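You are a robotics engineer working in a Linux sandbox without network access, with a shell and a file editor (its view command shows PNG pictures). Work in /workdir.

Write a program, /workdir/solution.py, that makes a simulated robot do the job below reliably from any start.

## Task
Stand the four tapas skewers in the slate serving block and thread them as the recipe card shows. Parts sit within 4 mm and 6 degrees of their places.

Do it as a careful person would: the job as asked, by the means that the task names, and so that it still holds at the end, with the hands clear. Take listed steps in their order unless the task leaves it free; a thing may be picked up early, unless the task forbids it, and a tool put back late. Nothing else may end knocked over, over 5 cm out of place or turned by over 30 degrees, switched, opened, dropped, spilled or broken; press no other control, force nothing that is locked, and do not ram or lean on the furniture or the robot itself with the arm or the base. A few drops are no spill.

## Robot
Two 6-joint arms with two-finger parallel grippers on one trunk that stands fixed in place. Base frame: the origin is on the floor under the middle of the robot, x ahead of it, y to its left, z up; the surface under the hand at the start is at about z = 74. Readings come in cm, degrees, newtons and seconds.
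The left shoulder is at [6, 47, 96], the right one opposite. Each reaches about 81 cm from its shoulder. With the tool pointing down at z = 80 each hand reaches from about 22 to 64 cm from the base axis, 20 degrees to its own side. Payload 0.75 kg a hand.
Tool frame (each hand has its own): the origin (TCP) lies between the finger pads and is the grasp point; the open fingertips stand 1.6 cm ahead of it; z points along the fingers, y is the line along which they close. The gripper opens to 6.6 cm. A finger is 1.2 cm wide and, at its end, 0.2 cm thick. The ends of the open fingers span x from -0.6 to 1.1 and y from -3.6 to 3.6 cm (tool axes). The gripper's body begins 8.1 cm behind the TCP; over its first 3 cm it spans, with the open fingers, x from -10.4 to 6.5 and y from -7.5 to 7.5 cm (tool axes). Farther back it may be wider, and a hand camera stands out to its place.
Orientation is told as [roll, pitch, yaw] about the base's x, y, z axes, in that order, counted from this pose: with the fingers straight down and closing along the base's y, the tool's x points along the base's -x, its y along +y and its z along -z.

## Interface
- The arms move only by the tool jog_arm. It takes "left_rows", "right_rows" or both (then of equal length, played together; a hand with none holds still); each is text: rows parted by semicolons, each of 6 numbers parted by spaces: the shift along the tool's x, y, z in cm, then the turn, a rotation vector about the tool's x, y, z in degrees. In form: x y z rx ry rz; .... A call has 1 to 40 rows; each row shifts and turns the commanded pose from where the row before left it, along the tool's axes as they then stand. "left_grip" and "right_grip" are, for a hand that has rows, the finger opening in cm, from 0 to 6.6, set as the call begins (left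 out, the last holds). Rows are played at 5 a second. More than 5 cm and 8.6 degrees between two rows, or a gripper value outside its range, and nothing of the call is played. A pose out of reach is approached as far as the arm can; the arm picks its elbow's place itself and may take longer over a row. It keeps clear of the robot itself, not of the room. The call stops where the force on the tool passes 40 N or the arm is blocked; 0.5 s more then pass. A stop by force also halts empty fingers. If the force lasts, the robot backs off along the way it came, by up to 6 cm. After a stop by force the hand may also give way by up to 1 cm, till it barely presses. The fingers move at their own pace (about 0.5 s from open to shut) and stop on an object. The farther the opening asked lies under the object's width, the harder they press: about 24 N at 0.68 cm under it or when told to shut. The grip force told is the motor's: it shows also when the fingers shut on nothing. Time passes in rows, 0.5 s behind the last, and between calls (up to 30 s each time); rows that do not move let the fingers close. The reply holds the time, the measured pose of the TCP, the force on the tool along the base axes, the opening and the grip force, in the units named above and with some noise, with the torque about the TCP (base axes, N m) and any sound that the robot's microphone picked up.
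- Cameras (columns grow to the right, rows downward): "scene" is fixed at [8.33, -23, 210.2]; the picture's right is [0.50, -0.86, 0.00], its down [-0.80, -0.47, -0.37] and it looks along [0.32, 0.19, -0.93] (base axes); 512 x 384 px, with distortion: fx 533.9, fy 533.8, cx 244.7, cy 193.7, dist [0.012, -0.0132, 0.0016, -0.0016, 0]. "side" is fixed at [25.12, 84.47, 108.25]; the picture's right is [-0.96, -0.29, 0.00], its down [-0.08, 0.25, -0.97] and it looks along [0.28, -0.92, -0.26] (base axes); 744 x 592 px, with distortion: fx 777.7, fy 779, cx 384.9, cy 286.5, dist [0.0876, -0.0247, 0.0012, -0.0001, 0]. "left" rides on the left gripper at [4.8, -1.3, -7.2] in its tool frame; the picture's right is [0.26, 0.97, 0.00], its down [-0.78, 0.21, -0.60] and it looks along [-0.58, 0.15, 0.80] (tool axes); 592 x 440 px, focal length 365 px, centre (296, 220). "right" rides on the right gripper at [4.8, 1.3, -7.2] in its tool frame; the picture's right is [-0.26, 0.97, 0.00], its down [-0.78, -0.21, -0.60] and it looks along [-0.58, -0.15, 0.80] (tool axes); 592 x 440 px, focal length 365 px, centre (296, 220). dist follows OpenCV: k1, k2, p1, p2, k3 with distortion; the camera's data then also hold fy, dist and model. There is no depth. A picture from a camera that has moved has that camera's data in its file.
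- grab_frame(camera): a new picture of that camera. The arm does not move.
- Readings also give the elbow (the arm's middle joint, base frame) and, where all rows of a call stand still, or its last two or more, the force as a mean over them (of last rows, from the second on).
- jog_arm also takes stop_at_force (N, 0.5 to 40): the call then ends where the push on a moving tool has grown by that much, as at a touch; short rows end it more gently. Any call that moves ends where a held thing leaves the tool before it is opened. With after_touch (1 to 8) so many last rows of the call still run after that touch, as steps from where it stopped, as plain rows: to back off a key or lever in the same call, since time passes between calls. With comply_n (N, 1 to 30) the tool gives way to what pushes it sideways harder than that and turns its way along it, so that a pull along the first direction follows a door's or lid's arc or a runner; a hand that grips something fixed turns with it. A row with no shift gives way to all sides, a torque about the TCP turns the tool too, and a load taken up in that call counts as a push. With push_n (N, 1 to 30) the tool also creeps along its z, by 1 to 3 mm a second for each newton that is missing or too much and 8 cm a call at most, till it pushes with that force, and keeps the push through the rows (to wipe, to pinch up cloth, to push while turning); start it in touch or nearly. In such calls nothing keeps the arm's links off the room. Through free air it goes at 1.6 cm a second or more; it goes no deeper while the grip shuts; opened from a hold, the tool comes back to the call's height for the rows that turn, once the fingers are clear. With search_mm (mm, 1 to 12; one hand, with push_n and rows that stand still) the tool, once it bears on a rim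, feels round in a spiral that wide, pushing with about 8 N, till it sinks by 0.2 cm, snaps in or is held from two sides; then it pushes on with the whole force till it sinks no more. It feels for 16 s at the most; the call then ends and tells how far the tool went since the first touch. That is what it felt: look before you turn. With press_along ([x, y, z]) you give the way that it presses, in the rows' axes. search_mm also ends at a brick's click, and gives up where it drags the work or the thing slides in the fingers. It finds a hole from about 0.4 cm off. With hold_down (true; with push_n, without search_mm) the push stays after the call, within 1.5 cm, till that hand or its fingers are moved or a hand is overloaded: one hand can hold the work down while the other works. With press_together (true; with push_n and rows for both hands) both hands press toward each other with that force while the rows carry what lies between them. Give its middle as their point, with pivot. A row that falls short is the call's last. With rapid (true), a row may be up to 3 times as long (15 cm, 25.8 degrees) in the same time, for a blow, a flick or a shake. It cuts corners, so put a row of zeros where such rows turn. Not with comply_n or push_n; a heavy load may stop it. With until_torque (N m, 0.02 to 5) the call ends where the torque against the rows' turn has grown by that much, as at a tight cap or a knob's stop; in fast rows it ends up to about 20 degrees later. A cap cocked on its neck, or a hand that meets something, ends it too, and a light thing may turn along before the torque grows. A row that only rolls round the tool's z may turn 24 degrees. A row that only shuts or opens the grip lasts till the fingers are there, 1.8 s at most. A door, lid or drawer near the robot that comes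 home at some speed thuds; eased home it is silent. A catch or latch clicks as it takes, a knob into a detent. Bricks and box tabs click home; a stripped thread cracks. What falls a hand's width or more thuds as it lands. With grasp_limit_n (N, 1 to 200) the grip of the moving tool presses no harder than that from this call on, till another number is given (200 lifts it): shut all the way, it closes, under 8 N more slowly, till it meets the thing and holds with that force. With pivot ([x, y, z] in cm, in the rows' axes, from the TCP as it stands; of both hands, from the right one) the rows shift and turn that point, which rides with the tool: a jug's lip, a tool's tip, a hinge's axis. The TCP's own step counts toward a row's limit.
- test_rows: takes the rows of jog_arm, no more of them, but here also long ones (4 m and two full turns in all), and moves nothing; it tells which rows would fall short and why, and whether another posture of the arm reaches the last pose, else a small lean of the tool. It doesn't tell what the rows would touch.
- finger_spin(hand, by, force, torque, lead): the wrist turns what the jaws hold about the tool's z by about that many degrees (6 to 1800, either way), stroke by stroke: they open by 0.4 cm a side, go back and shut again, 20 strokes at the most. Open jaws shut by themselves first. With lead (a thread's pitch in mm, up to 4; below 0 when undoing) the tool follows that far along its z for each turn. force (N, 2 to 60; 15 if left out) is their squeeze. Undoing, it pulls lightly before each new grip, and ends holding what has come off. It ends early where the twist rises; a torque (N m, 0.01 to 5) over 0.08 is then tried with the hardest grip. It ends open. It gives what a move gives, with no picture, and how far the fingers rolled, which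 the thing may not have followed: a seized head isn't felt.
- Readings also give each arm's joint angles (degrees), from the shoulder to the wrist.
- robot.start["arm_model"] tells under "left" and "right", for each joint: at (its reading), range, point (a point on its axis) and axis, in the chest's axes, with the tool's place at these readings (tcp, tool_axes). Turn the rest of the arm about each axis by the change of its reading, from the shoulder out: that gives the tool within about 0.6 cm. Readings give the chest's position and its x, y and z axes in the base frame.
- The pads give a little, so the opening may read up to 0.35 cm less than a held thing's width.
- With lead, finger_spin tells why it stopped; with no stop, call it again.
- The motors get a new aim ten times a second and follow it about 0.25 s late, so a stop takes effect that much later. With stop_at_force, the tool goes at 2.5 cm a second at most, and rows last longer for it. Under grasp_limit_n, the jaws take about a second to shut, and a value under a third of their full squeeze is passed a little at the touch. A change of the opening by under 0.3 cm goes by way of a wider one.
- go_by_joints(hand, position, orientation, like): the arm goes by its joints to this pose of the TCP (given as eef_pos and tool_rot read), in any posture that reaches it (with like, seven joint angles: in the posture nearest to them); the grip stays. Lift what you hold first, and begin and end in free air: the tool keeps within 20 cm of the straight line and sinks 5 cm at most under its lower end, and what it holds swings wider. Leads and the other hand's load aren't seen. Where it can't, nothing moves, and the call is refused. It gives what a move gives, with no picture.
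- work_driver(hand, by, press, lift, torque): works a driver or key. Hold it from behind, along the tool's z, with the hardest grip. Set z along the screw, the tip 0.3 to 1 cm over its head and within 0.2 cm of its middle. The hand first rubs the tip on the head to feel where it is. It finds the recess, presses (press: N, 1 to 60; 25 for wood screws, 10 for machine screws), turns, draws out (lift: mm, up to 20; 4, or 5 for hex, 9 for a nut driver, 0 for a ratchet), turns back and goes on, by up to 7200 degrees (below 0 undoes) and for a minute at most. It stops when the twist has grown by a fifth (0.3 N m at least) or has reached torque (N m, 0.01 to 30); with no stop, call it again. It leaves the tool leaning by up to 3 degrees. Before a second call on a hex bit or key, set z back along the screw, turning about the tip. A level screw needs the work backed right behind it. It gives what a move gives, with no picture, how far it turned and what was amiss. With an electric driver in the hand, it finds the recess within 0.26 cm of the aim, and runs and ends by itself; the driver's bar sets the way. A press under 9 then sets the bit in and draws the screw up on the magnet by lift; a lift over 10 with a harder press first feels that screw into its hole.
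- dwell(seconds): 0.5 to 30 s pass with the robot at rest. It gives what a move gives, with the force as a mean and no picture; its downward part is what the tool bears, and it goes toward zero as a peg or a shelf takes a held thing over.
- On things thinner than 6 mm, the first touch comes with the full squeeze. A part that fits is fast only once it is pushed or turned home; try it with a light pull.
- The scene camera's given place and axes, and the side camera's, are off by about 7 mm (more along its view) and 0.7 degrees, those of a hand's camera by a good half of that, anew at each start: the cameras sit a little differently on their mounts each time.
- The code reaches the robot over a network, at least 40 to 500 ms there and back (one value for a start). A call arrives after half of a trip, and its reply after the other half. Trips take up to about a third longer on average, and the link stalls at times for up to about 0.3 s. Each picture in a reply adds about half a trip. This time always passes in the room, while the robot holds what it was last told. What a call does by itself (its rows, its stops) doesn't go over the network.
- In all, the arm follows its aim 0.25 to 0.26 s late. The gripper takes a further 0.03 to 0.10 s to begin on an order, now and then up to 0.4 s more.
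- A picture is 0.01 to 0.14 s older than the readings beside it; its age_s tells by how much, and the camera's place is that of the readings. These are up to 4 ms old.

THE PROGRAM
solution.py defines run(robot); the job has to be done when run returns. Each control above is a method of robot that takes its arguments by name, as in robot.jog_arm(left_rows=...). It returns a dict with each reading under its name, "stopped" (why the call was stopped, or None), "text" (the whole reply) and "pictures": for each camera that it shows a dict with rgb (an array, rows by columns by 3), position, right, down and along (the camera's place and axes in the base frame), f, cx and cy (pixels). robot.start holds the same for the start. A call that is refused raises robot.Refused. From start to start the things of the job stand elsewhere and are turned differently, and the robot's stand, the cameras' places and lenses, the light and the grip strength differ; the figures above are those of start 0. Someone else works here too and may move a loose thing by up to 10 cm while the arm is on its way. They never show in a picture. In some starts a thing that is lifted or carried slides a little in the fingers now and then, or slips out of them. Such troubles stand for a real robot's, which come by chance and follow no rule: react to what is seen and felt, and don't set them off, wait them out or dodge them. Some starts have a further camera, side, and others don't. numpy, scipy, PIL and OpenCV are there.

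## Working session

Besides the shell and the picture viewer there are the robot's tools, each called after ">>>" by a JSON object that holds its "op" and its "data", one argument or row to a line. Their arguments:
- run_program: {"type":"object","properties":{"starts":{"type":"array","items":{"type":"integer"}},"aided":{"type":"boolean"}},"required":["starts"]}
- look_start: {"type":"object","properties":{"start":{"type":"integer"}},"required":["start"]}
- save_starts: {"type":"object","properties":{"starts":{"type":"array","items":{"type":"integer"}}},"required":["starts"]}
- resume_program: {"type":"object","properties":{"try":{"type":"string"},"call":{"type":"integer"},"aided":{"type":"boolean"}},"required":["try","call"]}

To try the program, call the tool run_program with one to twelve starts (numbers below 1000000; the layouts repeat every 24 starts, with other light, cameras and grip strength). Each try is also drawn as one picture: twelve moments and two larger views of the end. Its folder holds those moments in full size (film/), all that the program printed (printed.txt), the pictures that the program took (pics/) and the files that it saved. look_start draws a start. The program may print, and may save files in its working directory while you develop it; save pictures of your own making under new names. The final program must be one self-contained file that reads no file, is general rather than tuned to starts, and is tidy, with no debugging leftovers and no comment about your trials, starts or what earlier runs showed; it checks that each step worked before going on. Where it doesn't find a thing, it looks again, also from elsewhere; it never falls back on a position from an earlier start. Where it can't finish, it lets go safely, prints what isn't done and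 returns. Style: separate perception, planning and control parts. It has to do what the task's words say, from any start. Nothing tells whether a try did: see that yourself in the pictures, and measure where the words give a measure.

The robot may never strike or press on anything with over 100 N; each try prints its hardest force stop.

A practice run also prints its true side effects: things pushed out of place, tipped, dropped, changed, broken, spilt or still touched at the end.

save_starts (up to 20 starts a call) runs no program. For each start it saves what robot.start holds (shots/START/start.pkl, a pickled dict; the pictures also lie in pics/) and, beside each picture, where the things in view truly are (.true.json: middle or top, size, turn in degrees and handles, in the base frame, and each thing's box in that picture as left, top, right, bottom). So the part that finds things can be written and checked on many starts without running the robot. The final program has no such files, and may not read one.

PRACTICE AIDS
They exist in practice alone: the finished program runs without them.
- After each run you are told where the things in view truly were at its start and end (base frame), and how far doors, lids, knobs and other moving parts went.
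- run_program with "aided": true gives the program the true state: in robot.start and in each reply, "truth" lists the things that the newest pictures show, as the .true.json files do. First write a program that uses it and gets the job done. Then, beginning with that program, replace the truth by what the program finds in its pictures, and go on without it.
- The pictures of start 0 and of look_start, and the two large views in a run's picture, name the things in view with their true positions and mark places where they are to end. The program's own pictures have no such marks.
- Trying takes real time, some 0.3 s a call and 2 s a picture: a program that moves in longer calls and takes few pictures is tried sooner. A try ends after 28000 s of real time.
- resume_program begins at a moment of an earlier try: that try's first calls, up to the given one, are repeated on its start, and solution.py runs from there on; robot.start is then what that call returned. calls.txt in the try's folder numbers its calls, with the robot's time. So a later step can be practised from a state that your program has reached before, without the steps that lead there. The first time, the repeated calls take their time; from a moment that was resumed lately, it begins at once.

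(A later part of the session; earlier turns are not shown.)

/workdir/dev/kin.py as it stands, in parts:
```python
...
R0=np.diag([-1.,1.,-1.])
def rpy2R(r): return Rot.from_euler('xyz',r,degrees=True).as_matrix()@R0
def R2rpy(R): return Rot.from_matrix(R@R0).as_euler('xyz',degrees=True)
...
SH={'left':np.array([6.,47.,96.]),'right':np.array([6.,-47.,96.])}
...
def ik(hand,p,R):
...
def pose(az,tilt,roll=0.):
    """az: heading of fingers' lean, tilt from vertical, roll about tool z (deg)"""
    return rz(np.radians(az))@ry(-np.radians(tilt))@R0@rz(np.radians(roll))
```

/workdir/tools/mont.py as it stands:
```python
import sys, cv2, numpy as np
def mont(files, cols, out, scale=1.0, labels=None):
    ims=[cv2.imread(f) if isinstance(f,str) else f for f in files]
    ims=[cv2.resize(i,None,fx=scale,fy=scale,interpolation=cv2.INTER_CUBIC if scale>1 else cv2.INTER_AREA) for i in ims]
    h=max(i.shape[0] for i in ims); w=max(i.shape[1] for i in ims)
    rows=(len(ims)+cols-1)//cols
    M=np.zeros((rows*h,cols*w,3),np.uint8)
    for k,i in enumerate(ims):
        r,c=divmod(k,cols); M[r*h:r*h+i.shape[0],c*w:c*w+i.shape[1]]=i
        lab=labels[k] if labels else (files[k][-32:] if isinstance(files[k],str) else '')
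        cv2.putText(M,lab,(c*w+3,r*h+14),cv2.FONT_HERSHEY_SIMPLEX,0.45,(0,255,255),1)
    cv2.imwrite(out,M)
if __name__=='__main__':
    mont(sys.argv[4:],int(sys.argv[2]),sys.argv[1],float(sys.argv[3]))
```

View /workdir/view/a.png

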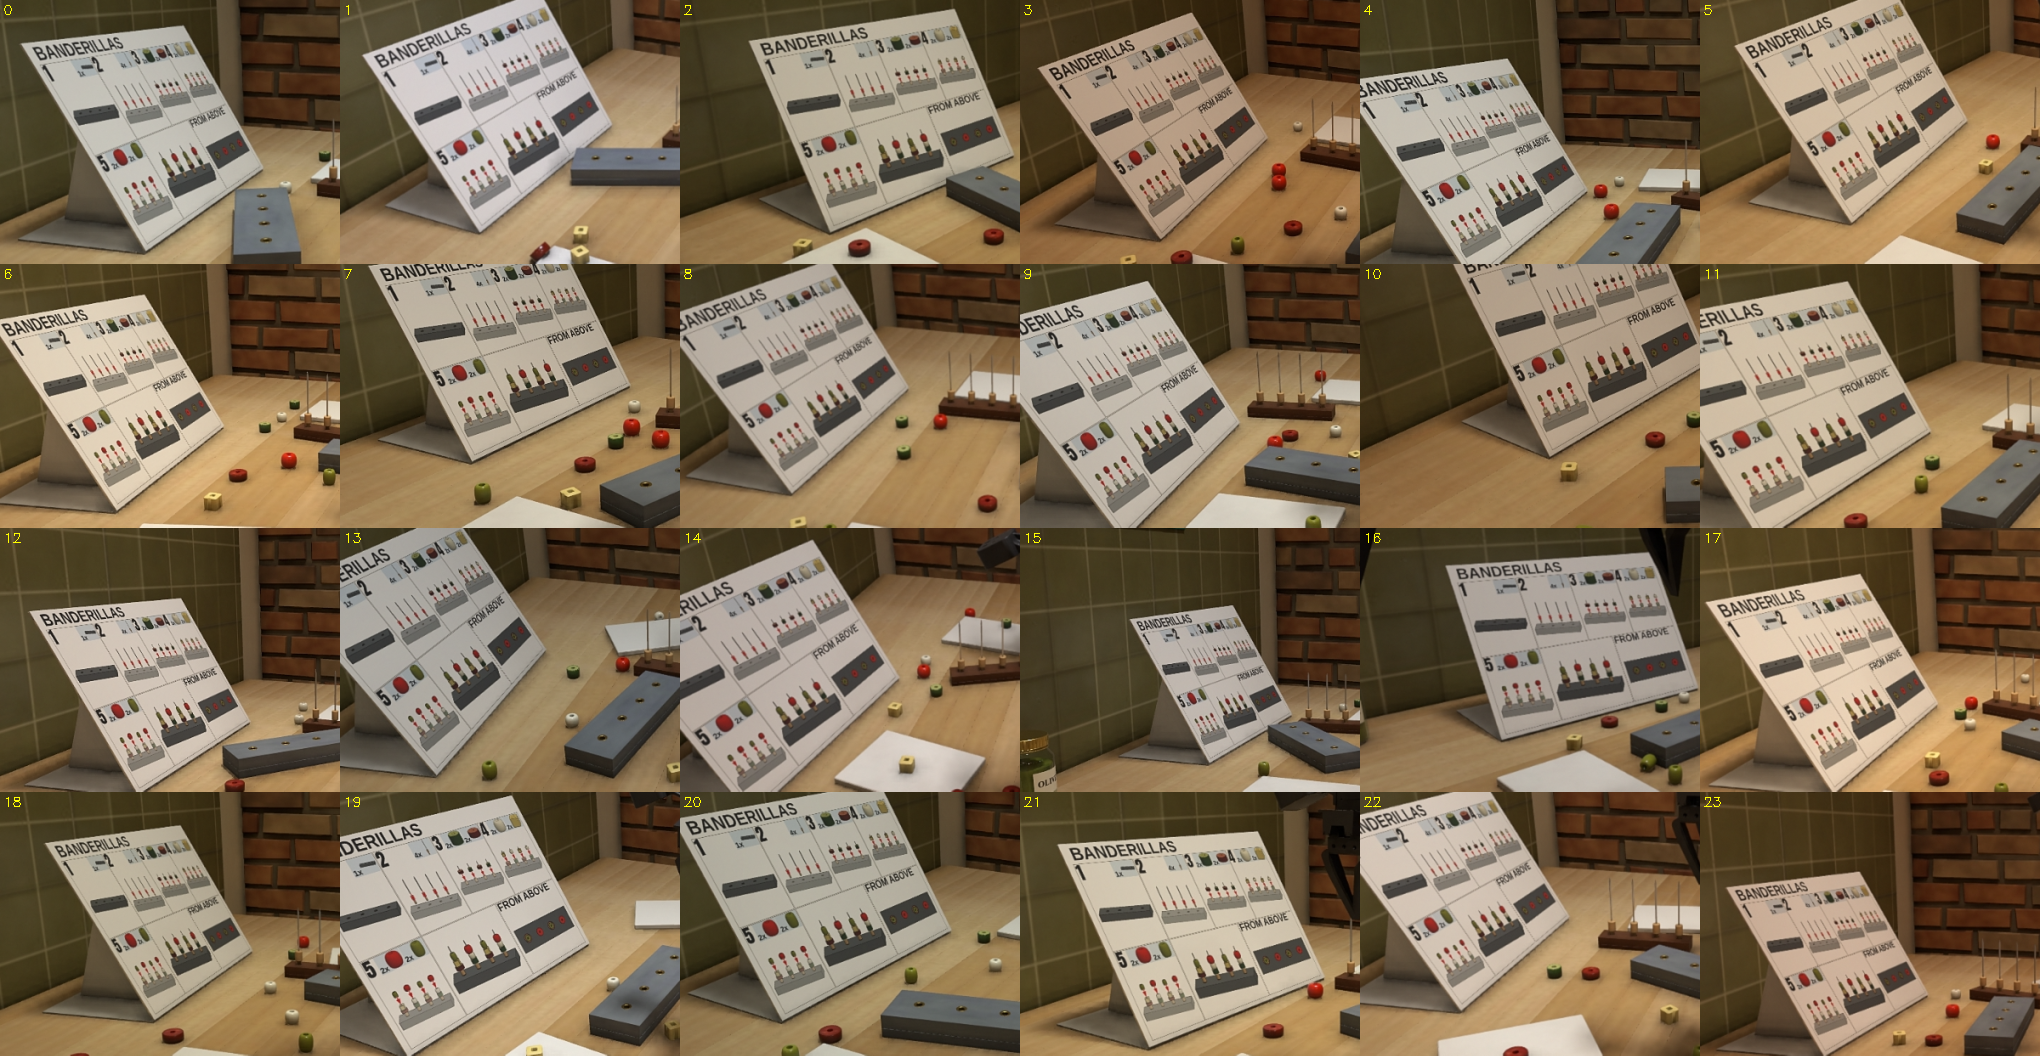

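```bash
cd /workdir; cat > dev/base1.py <<'E'
import time,pickle,cv2
LOG=[]
def clean(r): 
    d={k:v for k,v in r.items() if k!='pictures'}
    d['cams']={c:{a:b for a,b in p.items() if a!='rgb'} for c,p in r.get('pictures',{}).items()}
    return d
class Arm:
    def __init__(s,robot,hand):
        s.robot=robot; s.hand=hand; s.take(robot.start); s.cp=s.p.copy(); s.cR=s.R.copy()
    def take(s,r):
        s.r=r; s.p=np.array(r[s.hand+'_eef_pos'],float); s.R=rpy2R(r[s.hand+'_tool_rot'])
    def log(s,kind,r,tag=''):
        LOG.append(dict(kind=kind,hand=s.hand,cp=s.cp.copy(),cR=s.cR.copy(),r=clean(r),tag=tag,n=s.robot._n))
    def rows(s,p,R,step=3.,ang=7.,hold=0):
        p=np.array(p,float)
        rv=Rot.from_matrix(s.cR.T@R).as_rotvec()
        n=max(1,int(np.ceil(max(np.linalg.norm(p-s.cp)/step,np.degrees(np.linalg.norm(rv))/ang))))
        out=[];Rk=s.cR;d=(p-s.cp)/n
        for k in range(n):
            out.append(np.r_[Rk.T@d,np.degrees(rv/n)]); Rk=Rk@Rot.from_rotvec(rv/n).as_matrix()
        s.cp=p;s.cR=R
        return out+[np.zeros(6)]*hold
    def play(s,rows,grip=None,tag='',**kw):
        kw[s.hand+'_rows']=';'.join(' '.join('%.4f'%v for v in r) for r in rows)
        if grip is not None: kw[s.hand+'_grip']=grip
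        r=s.robot.jog_arm(**kw); s.take(r); s.log('jog',r,tag)
        return r
    def show(s,tag):
        r=s.r
        print(tag,s.hand,'t',r['clock'],'cmd',s.cp.round(2),'err',(s.p-s.cp).round(2),'rot',np.degrees(Rot.from_matrix(s.R@s.cR.T).as_rotvec()).round(1),'F',r[s.hand+'_force'],'w',r[s.hand+'_grip_width'],r[s.hand+'_grip_force'],r['stopped'])
    def go(s,p,R=None,step=3.,hold=0,grip=None,tag='',**kw):
        r=s.play(s.rows(p,s.cR if R is None else R,step,hold=hold),grip,tag,**kw); s.show(tag); return r
    def joints(s,p,R,tag=''):
        try: r=s.robot.go_by_joints(hand=s.hand,position=[float(v) for v in p],orientation=[float(v) for v in R2rpy(R)])
        except s.robot.Refused as e:
            print('refused',e); return None
        s.cp=np.array(p,float);s.cR=R;s.take(r);s.log('joints',r,tag);s.show('J'+tag); return r
    def look(s,cam=None,tag=''):
        r=s.robot.grab_frame(camera=cam or s.hand); d=clean(s.r); d.update(clean(r)); d['pictures']=r['pictures']; s.log('pic',d,tag); return r
def save(): pickle.dump(LOG,open('log.pkl','wb'))
E
cat dev/kin.py dev/base1.py > solution.py; cat >> solution.py <<'E'
def run(robot):
    rng=np.random.default_rng(1)
    B=[t for t in robot.start['truth'] if 'slate' in t['name']][0]
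    c=np.array(B['centre'])+[0,0,1.7]
    arms={h:Arm(robot,h) for h in ('left','right')}
    park={'left':[25,40,104],'right':[25,-40,104]}
    for h,a in arms.items(): a.joints(park[h],R0)
    for h,a in arms.items():
        cam=np.array([4.8,-1.3 if h=='left' else 1.3,-7.2]); al=np.array([-.578,.153 if h=='left' else -.153,.802])
        poses=[]
        while len(poses)<16:
            az=np.degrees(np.arctan2(c[1]-SH[h][1],c[0]-6))+rng.uniform(-45,45)
            R=pose(az,rng.uniform(0,40),rng.choice([0,0,0,1])*rng.uniform(-160,160))
            d=R@al
            if d[2]>-0.45: continue
            p=c+np.r_[rng.uniform(-3,3,2),0]-d*rng.uniform(20,34)-R@cam
            q=ik(h,p,R)
            if q is None or p[2]<91.5 or p[0]<25 or q[4]<.4 or abs(q[5])>2.8 or np.linalg.norm(p-R[:,2]*L3-SH[h])>59: continue
            poses.append((q[5],p,R))
        poses.sort(key=lambda x:x[0])
        for _,p,R in poses:
            a.go(a.cp*[1,1,0]+[0,0,max(a.cp[2],95)])
            if a.joints(p+[0,0,max(0,95-p[2])],R) is None: continue
            a.go(p,hold=2); a.look()
        R=pose(45 if h=='right' else -45,20)
        p=c-R@al*27-R@cam; p[2]=max(p[2],93)
        a.joints(p,R)
        for k in range(24):
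            a.go(p+rng.uniform(-1,1,3)*(1.5 if k<12 else .5),hold=2,tag='small'); a.look(tag='small')
        a.joints(park[h],R0)
    save()
E
```

```text
(no output)
```

>>> {"op": "run_program", "data": {
  "starts": [19,5,20],
  "aided": true
}}

```text
start 19: the program ran to its end; ended at 191 s after 230 calls; force stops 0; side effects: none; picture: runs/005_start19/film.png
truly, at the start (base frame, cm): slate serving block middle [52.0, 3.0, 75.7], turned -90.0 degrees; tapas skewer middle [38.9, -16.2, 80.9], turned -92.0 degrees; chorizo slice middle [68.2, 35.3, 74.6], turned -46.0 degrees; manchego cube middle [44.8, 11.7, 75.0], turned -40.0 degrees; green olive middle [41.7, 34.8, 75.0], turned 109.0 degrees; tapas skewer middle [43.1, -16.3, 80.9], turned -92.0 degrees; gherkin chunk middle [40.6, -1.2, 74.9], turned -163.0 degrees; pearl onion middle [59.3, 2.5, 74.9], turned -14.0 degrees; cherry tomato middle [43.3, -9.0, 75.2], turned 142.0 degrees; tapas skewer middle [47.3, -16.5, 80.9], turned -92.0 degrees; chorizo slice middle [54.2, 40.4, 74.6], turned 41.0 degrees; manchego cube middle [58.2, 26.2, 76.2], turned -55.0 degrees; green olive middle [40.5, 5.5, 75.2], turned 7.0 degrees; tapas skewer middle [51.5, -16.6, 80.9], turned -92.0 degrees; gherkin chunk middle [57.5, -30.3, 76.1], turned 138.0 degrees; pearl onion middle [44.7, -40.0, 74.9], turned -63.0 degrees
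truly, at the end (base frame, cm): slate serving block middle [52.0, 3.0, 75.7], turned -90.0 degrees; tapas skewer middle [38.9, -16.2, 80.9], turned -92.0 degrees; chorizo slice middle [68.2, 35.3, 74.6], turned -46.0 degrees; manchego cube middle [44.8, 11.7, 75.0], turned -40.0 degrees; green olive middle [41.7, 34.8, 75.0], turned 109.0 degrees; tapas skewer middle [43.1, -16.3, 80.9], turned -92.0 degrees; gherkin chunk middle [40.6, -1.2, 74.9], turned -163.0 degrees; pearl onion middle [59.3, 2.5, 74.9], turned -14.0 degrees; cherry tomato middle [43.3, -9.0, 75.2], turned 142.0 degrees; tapas skewer middle [47.3, -16.5, 80.9], turned -92.0 degrees; chorizo slice middle [54.2, 40.4, 74.6], turned 41.0 degrees; manchego cube middle [58.2, 26.2, 76.2], turned -55.0 degrees; green olive middle [40.5, 5.5, 75.2], turned 7.0 degrees; tapas skewer middle [51.5, -16.6, 80.9], turned -92.0 degrees; gherkin chunk middle [57.5, -30.3, 76.1], turned 138.0 degrees; pearl onion middle [44.7, -40.0, 74.9], turned -63.0 degrees
.61 0.0 None
small right t 163.9 cmd [39.62 -5.82 92.52] err [-0.31  0.07 -1.78] rot [-1.5  1.1  0.2] F [3.4, 4.6, -0.5] w 6.61 0.1 None
small right t 165.2 cmd [40.73 -6.86 93.63] err [-0.31 -0.27 -2.32] rot [-2.1  1.7  0. ] F [0.2, -0.5, -1.7] w 6.61 0.0 None
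small right t 166.8 cmd [38.44 -4.33 93.  ] err [-0.23 -0.29 -1.02] rot [-1.2  0.9  0.1] F [-2.1, -2.6, -1.5] w 6.61 0.1 None
small right t 168.2 cmd [39.18 -6.43 93.1 ] err [-0.02 -0.09 -1.69] rot [-1.7  1.3  0. ] F [3.4, 4.7, -0.4] w 6.61 0.1 None
small right t 169.6 cmd [40.42 -6.96 93.47] err [-0.24 -0.24 -1.73] rot [-1.6  1.3  0. ] F [-0.9, -0.4, -0.9] w 6.61 0.0 None
small right t 170.9 cmd [38.26 -6.5  94.06] err [ 0.09 -0.   -1.81] rot [-1.5  1.2  0.2] F [3.9, 3.6, -1.1] w 6.61 0.0 None
small right t 172.3 cmd [38.04 -4.98 91.67] err [ 0.04 -0.5  -0.58] rot [-1.   0.7  0. ] F [-1.5, -2.3, 1.3] w 6.61 0.0 None
small right t 173.7 cmd [39.33 -5.55 92.65] err [-0.1  -0.38 -0.74] rot [-0.9  0.6  0. ] F [-2.9, -3.8, -0.9] w 6.61 0.0 None
small right t 175.1 cmd [39.62 -5.95 92.98] err [-0.19 -0.23 -1.08] rot [-1.1  0.9  0.1] F [-0.5, -0.9, -0.8] w 6.61 0.0 None
small right t 176.5 cmd [39.06 -5.41 92.75] err [-0.13 -0.37 -0.84] rot [-1.1  0.8  0. ] F [-1.5, -1.3, 0.0] w 6.61 0.1 None
small right t 177.8 cmd [39.08 -6.16 93.4 ] err [-0.18  0.03 -1.65] rot [-1.5  1.1  0.2] F [3.2, 4.6, -0.6] w 6.61 0.2 None
small right t 179.2 cmd [38.86 -5.86 93.15] err [ 0.02 -0.31 -1.42] rot [-1.4  1.1  0. ] F [2.7, 3.4, 1.5] w 6.61 0.1 None
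small right t 180.6 cmd [39.15 -5.58 92.86] err [-0.29 -0.51 -1.09] rot [-1.3  1.1  0. ] F [-2.4, -2.4, -0.2] w 6.61 0.1 None
small right t 182.0 cmd [39.7  -6.02 92.52] err [-0.3  -0.2  -0.67] rot [-0.8  0.6  0. ] F [-0.9, -1.3, 0.4] w 6.61 0.1 None
small right t 183.3 cmd [38.92 -5.65 93.09] err [-0.13 -0.22 -1.29] rot [-1.1  0.9  0. ] F [0.3, 0.1, -0.3] w 6.61 0.1 None
small right t 184.7 cmd [39.66 -5.22 92.9 ] err [-0.42 -0.16 -0.96] rot [-0.9  0.6  0.1] F [-3.1, -3.9, -0.4] w 6.61 0.1 None
small right t 186.1 cmd [39.65 -5.77 92.87] err [-0.09 -0.04 -1.18] rot [-1.1  0.7  0.1] F [1.4, 3.4, 0.1] w 6.61 0.1 None
small right t 187.5 cmd [38.96 -5.31 92.84] err [ 0.04 -0.1  -1.22] rot [-1.1  0.9  0. ] F [1.7, 2.4, 0.2] w 6.61 0.1 None
small right t 188.9 cmd [39.47 -5.66 93.5 ] err [-0.3  -0.26 -1.91] rot [-1.8  1.3  0.1] F [-0.8, -0.3, -2.5] w 6.61 0.0 None
J right t 190.9 cmd [ 25. -40. 104.] err [ 0.17  0.16 -0.19] rot [-0.4  0.5  0.3] F [2.6, 1.1, 0.8] w 6.61 0.2 None

start 5: the program ran to its end; ended at 271 s after 230 calls; force stops 0; side effects: none; picture: runs/005_start5/film.png
truly, at the start (base frame, cm): slate serving block middle [52.3, 2.9, 75.7], turned 93.0 degrees; tapas skewer middle [45.8, -16.2, 80.9], turned -81.0 degrees; chorizo slice middle [36.1, 34.9, 74.6], turned 45.0 degrees; manchego cube middle [38.6, 9.4, 75.0], turned -92.0 degrees; green olive middle [53.1, 42.0, 75.2], turned -74.0 degrees; tapas skewer middle [49.9, -15.5, 80.9], turned -81.0 degrees; gherkin chunk middle [46.2, -40.2, 74.9], turned 100.0 degrees; pearl onion middle [40.4, -12.2, 74.9], turned 177.0 degrees; cherry tomato middle [36.5, -22.2, 75.2], turned 37.0 degrees; tapas skewer middle [54.1, -14.9, 80.9], turned -81.0 degrees; chorizo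 slice middle [43.0, 0.2, 74.6], turned 145.0 degrees; manchego cube middle [61.9, -2.5, 75.0], turned 4.0 degrees; green olive middle [36.9, 21.2, 75.2], turned 51.0 degrees; tapas skewer middle [58.2, -14.3, 80.9], turned -81.0 degrees; gherkin chunk middle [62.2, -40.8, 74.9], turned 136.0 degrees; pearl onion middle [59.3, -25.5, 76.1], turned 126.0 degrees
truly, at the end (base frame, cm): slate serving block middle [52.3, 2.9, 75.7], turned 93.0 degrees; tapas skewer middle [45.8, -16.2, 80.9], turned -81.0 degrees; chorizo slice middle [36.1, 34.9, 74.6], turned 45.0 degrees; manchego cube middle [38.6, 9.4, 75.0], turned -92.0 degrees; green olive middle [53.1, 42.0, 75.2], turned -74.0 degrees; tapas skewer middle [49.9, -15.5, 80.9], turned -81.0 degrees; gherkin chunk middle [46.2, -40.2, 74.9], turned 100.0 degrees; pearl onion middle [40.4, -12.2, 74.9], turned 177.0 degrees; cherry tomato middle [36.5, -22.2, 75.2], turned 37.0 degrees; tapas skewer middle [54.1, -14.9, 80.9], turned -81.0 degrees; chorizo slice middle [43.0, 0.2, 74.6], turned 145.0 degrees; manchego cube middle [61.9, -2.5, 75.0], turned 4.0 degrees; green olive middle [36.9, 21.2, 75.2], turned 51.0 degrees; tapas skewer middle [58.2, -14.3, 80.9], turned -81.0 degrees; gherkin chunk middle [62.2, -40.8, 74.9], turned 136.0 degrees; pearl onion middle [59.3, -25.5, 76.1], turned 126.0 degrees
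 6.61 0.3 None
small right t 229.5 cmd [39.92 -5.92 92.52] err [-0.08 -0.01 -1.94] rot [-1.5  1.1 -0.1] F [3.1, 4.4, -1.0] w 6.61 0.0 None
small right t 231.7 cmd [41.03 -6.96 93.63] err [-0.26 -0.41 -2.53] rot [-2.2  1.7 -0.2] F [0.0, 0.3, -2.2] w 6.61 0.0 None
small right t 234.0 cmd [38.74 -4.43 93.  ] err [-0.51 -0.28 -1.36] rot [-1.3  1.1  0.1] F [-1.8, -2.4, -0.5] w 6.61 0.0 None
small right t 236.1 cmd [39.48 -6.53 93.1 ] err [-0.18 -0.25 -1.87] rot [-1.8  1.3 -0.2] F [3.3, 5.5, -0.9] w 6.61 0.1 None
small right t 238.2 cmd [40.72 -7.06 93.47] err [-0.32 -0.48 -1.9 ] rot [-1.8  1.4 -0.2] F [-1.3, -1.7, -1.7] w 6.61 0.1 None
small right t 240.3 cmd [38.56 -6.6  94.06] err [-0.14 -0.12 -1.77] rot [-1.4  1.1  0.1] F [4.0, 4.4, -0.8] w 6.61 0.2 None
small right t 242.5 cmd [38.34 -5.08 91.67] err [-0.46 -0.46 -0.84] rot [-1.1  0.9 -0.1] F [-1.9, -4.0, 0.0] w 6.61 0.0 None
small right t 244.6 cmd [39.63 -5.65 92.65] err [-0.31 -0.46 -0.9 ] rot [-1.   0.6 -0.2] F [-2.1, -3.7, -1.3] w 6.61 0.0 None
small right t 246.7 cmd [39.92 -6.05 92.98] err [-0.39 -0.3  -1.22] rot [-1.2  0.8 -0.1] F [-2.2, -2.4, -1.0] w 6.61 0.1 None
small right t 248.8 cmd [39.36 -5.51 92.75] err [-0.35 -0.41 -0.96] rot [-1.1  0.9 -0.1] F [-2.6, -2.8, -0.4] w 6.61 0.0 None
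small right t 251.0 cmd [39.38 -6.26 93.4 ] err [-0.13 -0.02 -1.7 ] rot [-1.5  1.1 -0.1] F [3.6, 3.5, 0.1] w 6.61 0.1 None
small right t 253.1 cmd [39.16 -5.96 93.15] err [-0.15 -0.18 -1.47] rot [-1.5  1.1 -0.1] F [3.1, 3.1, 0.8] w 6.61 0.1 None
small right t 255.2 cmd [39.45 -5.68 92.86] err [-0.35 -0.4  -1.02] rot [-1.2  0.9 -0.1] F [-3.2, -3.1, -0.6] w 6.61 0.0 None
small right t 257.3 cmd [40.   -6.12 92.52] err [-0.26 -0.21 -0.61] rot [-0.9  0.5 -0.1] F [-1.3, -1.3, 0.9] w 6.61 0.1 None
small right t 259.5 cmd [39.22 -5.75 93.09] err [-0.09 -0.26 -1.23] rot [-1.1  0.9 -0.2] F [0.4, -0.8, -1.1] w 6.61 0.1 None
small right t 261.6 cmd [39.96 -5.32 92.9 ] err [-0.37 -0.27 -0.9 ] rot [-0.9  0.6 -0.2] F [-3.3, -4.0, -1.3] w 6.61 0.0 None
small right t 263.7 cmd [39.95 -5.87 92.87] err [-0.12 -0.05 -1.05] rot [-1.1  0.7 -0.1] F [1.9, 3.0, 0.4] w 6.61 0.0 None
small right t 265.8 cmd [39.26 -5.41 92.84] err [-0.07 -0.04 -1.09] rot [-1.1  0.8  0. ] F [2.4, 2.2, 2.4] w 6.61 0.1 None
small right t 268.0 cmd [39.77 -5.76 93.5 ] err [-0.31 -0.26 -1.82] rot [-1.8  1.2 -0.1] F [0.0, 0.8, -2.2] w 6.61 0.0 None
J right t 270.7 cmd [ 25. -40. 104.] err [ 0.21  0.05 -0.23] rot [-0.2  0.2  0.3] F [2.7, 1.0, 1.3] w 6.61 0.1 None

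start 20: the program ran to its end; ended at 240 s after 230 calls; force stops 0; side effects: none; picture: runs/005_start20/film.png
truly, at the start (base frame, cm): slate serving block middle [47.5, 0.4, 75.7], turned 13.0 degrees; tapas skewer middle [36.5, -24.5, 80.9], turned -94.0 degrees; chorizo slice middle [46.3, 21.0, 75.8], turned -165.0 degrees; manchego cube middle [40.8, 11.9, 75.0], turned -163.0 degrees; green olive middle [65.4, -9.3, 75.2], turned 34.0 degrees; tapas skewer middle [40.7, -24.8, 80.9], turned -94.0 degrees; gherkin chunk middle [63.4, -30.4, 74.9], turned 143.0 degrees; pearl onion middle [39.6, -35.6, 74.9], turned 175.0 degrees; cherry tomato middle [48.8, -34.0, 76.4], turned 11.0 degrees; tapas skewer middle [44.9, -25.1, 80.9], turned -94.0 degrees; chorizo slice middle [65.1, 10.5, 74.6], turned 38.0 degrees; manchego cube middle [55.6, 31.3, 75.0], turned 38.0 degrees; green olive middle [63.8, 19.1, 76.4], turned -101.0 degrees; tapas skewer middle [49.1, -25.4, 80.9], turned -94.0 degrees; gherkin chunk middle [40.6, -10.3, 74.9], turned 151.0 degrees; pearl onion middle [55.6, -19.5, 74.9], turned -116.0 degrees
truly, at the end (base frame, cm): slate serving block middle [47.5, 0.4, 75.7], turned 13.0 degrees; tapas skewer middle [36.5, -24.5, 80.9], turned -94.0 degrees; chorizo slice middle [46.3, 21.0, 75.8], turned -165.0 degrees; manchego cube middle [40.8, 11.9, 75.0], turned -163.0 degrees; green olive middle [65.4, -9.3, 75.2], turned 34.0 degrees; tapas skewer middle [40.7, -24.8, 80.9], turned -94.0 degrees; gherkin chunk middle [63.4, -30.4, 74.9], turned 143.0 degrees; pearl onion middle [39.6, -35.6, 74.9], turned 175.0 degrees; cherry tomato middle [48.8, -34.0, 76.4], turned 11.0 degrees; tapas skewer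 middle [44.9, -25.1, 80.9], turned -94.0 degrees; chorizo slice middle [65.1, 10.5, 74.6], turned 38.0 degrees; manchego cube middle [55.6, 31.3, 75.0], turned 38.0 degrees; green olive middle [63.8, 19.1, 76.4], turned -101.0 degrees; tapas skewer middle [49.1, -25.4, 80.9], turned -94.0 degrees; gherkin chunk middle [40.6, -10.3, 74.9], turned 151.0 degrees; pearl onion middle [55.6, -19.5, 74.9], turned -116.0 degrees
 6.59 0.1 None
small right t 204.3 cmd [34.92 -6.85 94.06] err [-0.23 -0.31 -0.74] rot [-0.9  0.6 -0.1] F [-2.4, -3.2, -0.3] w 6.59 0.0 None
small right t 206.2 cmd [33.77 -9.46 94.06] err [-0.11 -0.21 -1.43] rot [-1.8  1.1 -0.1] F [2.6, 3.7, -1.4] w 6.59 0.0 None
small right t 208.2 cmd [35.15 -6.85 92.81] err [-0.14 -0.4  -0.72] rot [-0.9  0.6 -0.1] F [-2.3, -3.0, 0.0] w 6.59 0.0 None
small right t 210.3 cmd [33.86 -9.66 93.81] err [-0.19 -0.12 -1.43] rot [-1.8  1.1  0. ] F [2.0, 3.4, -1.1] w 6.59 0.0 None
small right t 212.1 cmd [33.57 -7.84 93.19] err [-0.29 -0.4  -0.72] rot [-1.1  0.8  0. ] F [-2.1, -3.2, 0.1] w 6.59 0.0 None
small right t 214.0 cmd [35.54 -6.94 92.21] err [-0.31 -0.38 -0.78] rot [-1.2  0.7 -0. ] F [-2.9, -2.9, 0.9] w 6.59 0.1 None
small right t 215.8 cmd [34.77 -7.52 92.11] err [-0.12 -0.27 -1.56] rot [-1.8  1.3 -0.1] F [3.0, 3.6, -1.3] w 6.59 0.0 None
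small right t 217.6 cmd [34.41 -8.64 93.43] err [-0.14 -0.03 -1.46] rot [-1.5  0.9  0. ] F [2.5, 2.9, -0.6] w 6.59 0.1 None
small right t 219.5 cmd [35.11 -8.57 92.52] err [-0.32 -0.22 -0.45] rot [-0.9  0.5 -0. ] F [-1.4, -1.0, 1.8] w 6.59 0.1 None
small right t 221.3 cmd [34.96 -8.45 92.73] err [-0.16 -0.33 -0.67] rot [-0.9  0.5 -0. ] F [-0.8, -1.2, 0.1] w 6.59 0.1 None
small right t 223.2 cmd [34.52 -8.3  92.84] err [-0.03 -0.21 -0.79] rot [-0.8  0.6 -0.2] F [0.4, 0.2, -0.5] w 6.59 0.1 None
small right t 225.0 cmd [35.26 -8.21 93.4 ] err [-0.37 -0.23 -0.67] rot [-0.9  0.5  0.1] F [-2.6, -2.5, -0.5] w 6.59 0.1 None
small right t 226.9 cmd [35.25 -7.87 93.  ] err [-0.3  -0.48 -0.7 ] rot [-1.2  0.7  0.1] F [-0.7, -1.9, 0.0] w 6.59 0.2 None
small right t 228.8 cmd [34.91 -8.24 92.52] err [-0.06 -0.23 -0.7 ] rot [-1.   0.7 -0.1] F [1.9, 0.9, 1.0] w 6.59 0.2 None
small right t 230.6 cmd [35.27 -8.62 93.05] err [-0.26 -0.19 -1.28] rot [-1.4  0.9  0.1] F [0.8, 0.5, -0.8] w 6.59 0.0 None
small right t 232.5 cmd [35.01 -7.99 93.04] err [-0.17 -0.4  -0.93] rot [-1.1  0.9 -0.1] F [-1.2, -1.7, -1.6] w 6.59 0.0 None
small right t 234.3 cmd [34.96 -7.95 93.14] err [-0.13 -0.46 -1.01] rot [-1.2  0.9 -0.2] F [-1.8, -2.0, -0.5] w 6.59 0.1 None
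small right t 236.2 cmd [34.99 -7.92 92.57] err [-0.1  -0.28 -0.45] rot [-0.7  0.6 -0.1] F [-0.2, 0.2, 0.6] w 6.59 0.1 None
small right t 238.0 cmd [34.84 -8.75 92.65] err [-0.23 -0.15 -1.42] rot [-1.7  1.1 -0.1] F [3.0, 3.7, -0.8] w 6.59 0.0 None
J right t 240.3 cmd [ 25. -40. 104.] err [ 0.19  0.04 -0.27] rot [-0.4  0.3  0.4] F [3.2, 0.3, 0.9] w 6.59 0.2 None
```

```bash
cd /workdir; ls -la --time-style=full-iso runs/005_start*/log.pkl runs/005_start*/solution.py; python3 -c "import matplotlib; print(matplotlib.__version__)"; python3 -c "import numba" ; python3 -c "import torch"; python3 -c "import sklearn"; python3 -c "import mujoco"; which gcc cc; cat > tools/sysid.py <<'E'
import sys,pickle; sys.path.insert(0,'dev')
from kin import *
np.set_printoptions(precision=2,suppress=True,linewidth=200)
L=pickle.load(open(sys.argv[1]+'/log.pkl','rb'))
prev={}
for e in L:
    if e['kind']=='pic' : continue
    h=e['hand'];r=e['r']
    if h!='right': continue
    qc=ik(h,e['cp'],e['cR']); qm=ik(h,np.array(r[h+'_eef_pos']),rpy2R(r[h+'_tool_rot']))
    if qc is None or qm is None: continue
    if h in prev: print(e['kind'][:3],e['tag'][:1],'q',np.degrees(qc).round(0),'dq',np.degrees(qc-prev[h]).round(1),'err',np.degrees(qm-qc))
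    prev[h]=qc
E
python3 tools/sysid.py runs/005_start19 | tail -48
```

```text
-rw-r--r-- 1 agent agent 905499 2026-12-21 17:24:05.798227116 +0000 runs/005_start19/log.pkl
-rw-r--r-- 1 agent agent   5301 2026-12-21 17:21:51.055586294 +0000 runs/005_start19/solution.py
-rw-r--r-- 1 agent agent 905453 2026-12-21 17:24:27.030226162 +0000 runs/005_start20/log.pkl
-rw-r--r-- 1 agent agent   5301 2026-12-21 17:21:45.562475107 +0000 runs/005_start20/solution.py
-rw-r--r-- 1 agent agent 905923 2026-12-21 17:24:44.602225373 +0000 runs/005_start5/log.pkl
-rw-r--r-- 1 agent agent   5301 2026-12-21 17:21:49.146589475 +0000 runs/005_start5/solution.py
jog  q [ 50.  37. -29.  -1.  75.   4.] dq [ 0.   0.6  3.4 -0.  -4.   0. ] err [ 0.15  1.4   0.7  -0.05 -0.15 -0.1 ]
jog  q [ 50.  36. -33.  -1.  79.   4.] dq [ 0.  -0.6 -3.4  0.   4.  -0. ] err [ 0.18  1.7   1.92 -0.09 -0.87 -0.05]
joi  q [53. 14.  4. -2. 58. 10.] dq [  3.4 -22.1  36.5  -1.9 -20.6   5.5] err [-0.12  1.7   0.03 -0.    0.14 -0.03]
jog  q [53. 15.  6. -3. 55. 10.] dq [ 0.   1.2  2.1 -0.1 -3.3  0.2] err [-0.11  0.51  0.    0.02  0.25  0.03]
jog  q [53. 14.  4. -2. 58. 10.] dq [ 0.  -1.2 -2.1  0.1  3.3 -0.2] err [-0.08  1.45  1.33 -0.12 -0.49  0.3 ]
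joi  q [ 53.  25. -12.  -4.  63.  15.] dq [ -0.1  10.5 -15.9  -1.3   4.8   4.9] err [-0.04  0.31  0.99  0.14 -0.13 -0.23]
jog  q [53. 26. -8. -4. 57. 15.] dq [ 0.   1.9  3.9 -0.2 -5.7  0.4] err [-0.05  0.28  0.09  0.09  0.2  -0.18]
jog  q [ 53.  25. -12.  -4.  63.  15.] dq [ 0.  -1.9 -3.9  0.2  5.7 -0.4] err [-0.02  1.91  1.11 -0.1  -0.35  0.08]
joi  q [ 55.  36. -33.  -2.  82.  23.] dq [  1.6  11.4 -20.9   1.8  19.3   8.3] err [-0.14  0.2   1.23 -0.1  -0.4  -0.15]
jog  q [ 55.  36. -33.  -2.  82.  23.] dq [0. 0. 0. 0. 0. 0.] err [-0.13  0.19  1.25 -0.1  -0.4  -0.03]
jog  q [ 55.  36. -33.  -2.  82.  23.] dq [0. 0. 0. 0. 0. 0.] err [-0.12  0.23  1.16 -0.1  -0.35 -0.02]
joi  q [ 57.  39. -38.  -3.  85.  32.] dq [ 2.1  3.3 -5.2 -0.5  2.4  8.5] err [ 0.04  0.34  0.91 -0.07 -0.05 -0.22]
jog  q [ 57.  40. -33.  -3.  79.  32.] dq [ 0.   0.7  5.5 -0.  -6.1  0.3] err [-0.01  0.61 -0.28 -0.05  0.52 -0.1 ]
jog  q [ 57.  39. -38.  -3.  85.  32.] dq [ 0.  -0.7 -5.5  0.   6.1 -0.3] err [ 0.07  1.33  0.87 -0.18  0.02  0.24]
joi  q [ 64.  32. -24.  -9.  72.  40.] dq [  7.   -7.4  13.8  -6.1 -12.8   8.2] err [ 0.15  2.16 -0.19  0.19  0.5   0.01]
jog  q [ 64.  33. -22.  -9.  68.  40.] dq [ 0.   0.8  2.8 -0.2 -3.6  0.6] err [0.13 1.27 0.17 0.07 0.09 0.05]
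jog  q [ 64.  32. -24.  -9.  72.  40.] dq [ 0.  -0.8 -2.8  0.2  3.6 -0.6] err [ 0.15  2.02  0.97 -0.17 -0.27  0.16]
joi  q [ 64.  29. -19. -11.  68.  43.] dq [-0.3 -2.8  5.1 -2.5 -3.9  3.7] err [ 0.12  2.17 -0.2   0.38  0.37 -0.48]
jog  q [ 64.  30. -16. -12.  64.  44.] dq [ 0.   1.1  3.  -0.4 -4.   0.9] err [ 0.12  0.95 -0.25 -0.1   0.37 -0.01]
jog  q [ 64.  29. -19. -11.  68.  43.] dq [ 0.  -1.1 -3.   0.4  4.  -0.9] err [ 0.1   2.03  0.97 -0.21 -0.31  0.2 ]
joi  q [ 55.  47. -51.   5.  83.  61.] dq [ -8.7  17.7 -31.9  16.3  15.2  17.6] err [ 0.02  0.57  0.68 -0.19  0.02 -0.33]
jog  q [ 55.  47. -47.   5.  79.  61.] dq [ 0.  -0.3  4.7  0.1 -4.4 -0.4] err [-0.03  0.72  0.22 -0.02  0.31 -0.04]
joi  q [52. 24. -6. -3. 52.  8.] dq [ -3.  -22.3  40.2  -8.2 -26.6 -52.1] err [ 0.07  2.01 -0.19  0.34  0.46  0.22]
jog s q [50. 24. -7. -2. 54.  7.] dq [-1.6 -0.4 -1.   0.7  1.3 -1.9] err [ 0.14  1.86  0.89  0.09 -0.04  0.26]
jog s q [ 53.  25. -11.  -3.  55.  10.] dq [ 2.8  1.6 -3.2 -1.1  1.7  3.2] err [ 0.06  0.29  1.04  0.03 -0.02 -0.08]
jog s q [52. 23. -5. -3. 52.  9.] dq [-1.1 -2.2  6.   0.3 -3.8 -1.1] err [ 0.36  1.61  0.29 -0.24  0.25  0.37]
jog s q [50. 24. -7. -2. 53.  6.] dq [-2.3  1.1 -2.1  1.   0.9 -2.8] err [ 0.08  0.57  0.74 -0.14  0.11  0.2 ]
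jog s q [52. 26. -8. -3. 51.  9.] dq [ 2.2  2.3 -0.9 -1.  -1.3  2.8] err [ 0.1   0.37  0.68  0.07  0.45 -0.19]
jog s q [52. 25. -6. -3. 52.  8.] dq [-0.5 -1.9  1.4  0.2  0.4 -0.6] err [ 0.35  1.94 -0.03 -0.14  0.02  0.21]
jog s q [50. 24. -7. -2. 53.  6.] dq [-1.9 -0.8 -0.9  0.9  1.6 -2.3] err [ 0.1   2.14  0.56 -0.11  0.02  0.14]
jog s q [54. 25. -8. -4. 53. 11.] dq [ 4.1  1.4 -1.1 -1.8 -0.2  5. ] err [-0.02  0.75  0.47  0.13  0.28 -0.22]
jog s q [52. 23. -5. -3. 52.  8.] dq [-2.3 -2.3  3.6  0.9 -1.4 -2.7] err [-0.03  2.06 -0.4  -0.02  0.46 -0.05]
jog s q [50. 23. -6. -2. 53.  6.] dq [-1.6  0.5 -1.5  0.7  1.  -2. ] err [ 0.03  1.59  0.44 -0.    0.08 -0.01]
jog s q [52. 21. -4. -3. 53.  9.] dq [ 2.5 -2.2  2.3 -1.1 -0.   3. ] err [-0.14  2.23 -0.33  0.21 -0.   -0.47]
jog s q [54. 25. -4. -4. 50. 11.] dq [ 1.4  3.5 -0.8 -0.7 -2.6  1.9] err [-0.41  0.34  0.35  0.21  0.5  -0.58]
jog s q [52. 25. -6. -3. 52.  9.] dq [-1.7 -0.  -1.9  0.8  1.8 -2.2] err [-0.17  0.39  0.59  0.03  0.12 -0.23]
jog s q [52. 24. -6. -3. 52.  8.] dq [-0.6 -0.5  0.1  0.3  0.3 -0.7] err [ 0.01  0.87  0.42  0.02  0.12 -0.15]
jog s q [52. 24. -6. -3. 52.  9.] dq [ 1.   0.3 -0.  -0.4 -0.2  1.2] err [-0.15  0.54  0.51  0.06  0.25 -0.22]
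jog s q [52. 23. -5. -3. 52.  8.] dq [-0.6 -1.5  1.1  0.3  0.4 -0.7] err [ 0.2   1.84 -0.07 -0.08  0.05  0.03]
jog s q [52. 23. -5. -3. 52.  9.] dq [ 0.5  0.3 -0.  -0.2 -0.3  0.6] err [-0.28  1.44  0.11  0.18  0.24 -0.41]
jog s q [52. 24. -6. -3. 52.  9.] dq [-0.1  0.9 -0.9  0.  -0.  -0.1] err [-0.12  0.52  0.96  0.1   0.22 -0.2 ]
jog s q [51. 24. -6. -3. 52.  8.] dq [-0.9  0.2  0.4  0.4 -0.6 -1. ] err [ 0.16  0.32  0.59 -0.14  0.11  0.18]
jog s q [52. 24. -6. -3. 52.  9.] dq [ 1.  -0.7  0.  -0.4  0.8  1.2] err [-0.04  1.1   0.5   0.01 -0.19 -0.07]
jog s q [52. 25. -8. -3. 53.  8.] dq [-0.4  1.6 -2.2  0.2  0.6 -0.5] err [ 0.28  0.48  0.89 -0.13 -0.25  0.22]
jog s q [52. 25. -7. -3. 52.  8.] dq [-0.4 -0.8  1.4  0.2 -0.6 -0.5] err [ 0.09  1.29 -0.04 -0.15  0.07  0.04]
jog s q [53. 24. -6. -3. 52.  9.] dq [ 1.  -0.1  0.2 -0.4 -0.1  1.2] err [-0.13  1.42 -0.2   0.07  0.19 -0.2 ]
jog s q [52. 24. -7. -3. 53.  8.] dq [-0.8 -0.3 -0.8  0.4  1.1 -1. ] err [ 0.13  1.65  0.63 -0.16 -0.05  0.11]
joi  q [ 20. -30.  32.   0.  88.  20.] dq [-31.7 -53.9  39.    2.9  34.7  12. ] err [ 0.45  0.87 -0.23 -0.2  -0.03  0.16]Traceback (most recent call last):
  File "<string>", line 1, in <module>
    import matplotlib; print(matplotlib.__version__)
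    ^^^^^^^^^^^^^^^^^
ModuleNotFoundError: No module named 'matplotlib'
Traceback (most recent call last):
  File "<string>", line 1, in <module>
    import numba
ModuleNotFoundError: No module named 'numba'
Traceback (most recent call last):
  File "<string>", line 1, in <module>
    import torch
ModuleNotFoundError: No module named 'torch'
Traceback (most recent call last):
  File "<string>", line 1, in <module>
    import sklearn
ModuleNotFoundError: No module named 'sklearn'
which: no gcc in (/usr/local/sbin:/usr/local/bin:/usr/sbin:/usr/bin:/sbin:/bin)
which: no cc in (/usr/local/sbin:/usr/local/bin:/usr/sbin:/usr/bin:/sbin:/bin)
```

```bash
cd /workdir; ls runs/005_start19/pics | head -20 | tr '\n' ' '; python3 tools/mont.py view/a.png 4 0.85 $(ls runs/005_start19/pics/*_left.png | sed -n '2p;4p;7p;12p;16p;17p') $(ls runs/005_start5/pics/*_right.png | sed -n '2p;4p;9p') $(ls runs/005_start20/pics/*_right.png | sed -n '2p;6p;17p')
```

```text
000_left.json 000_left.png 000_right.json 000_right.png 000_scene.json 000_scene.png 000_side.json 000_side.png 007_left.json 007_left.png 011_left.json 011_left.png 016_left.json 016_left.png 021_left.json 021_left.png 025_left.json 025_left.png 030_left.json 030_left.png 
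```

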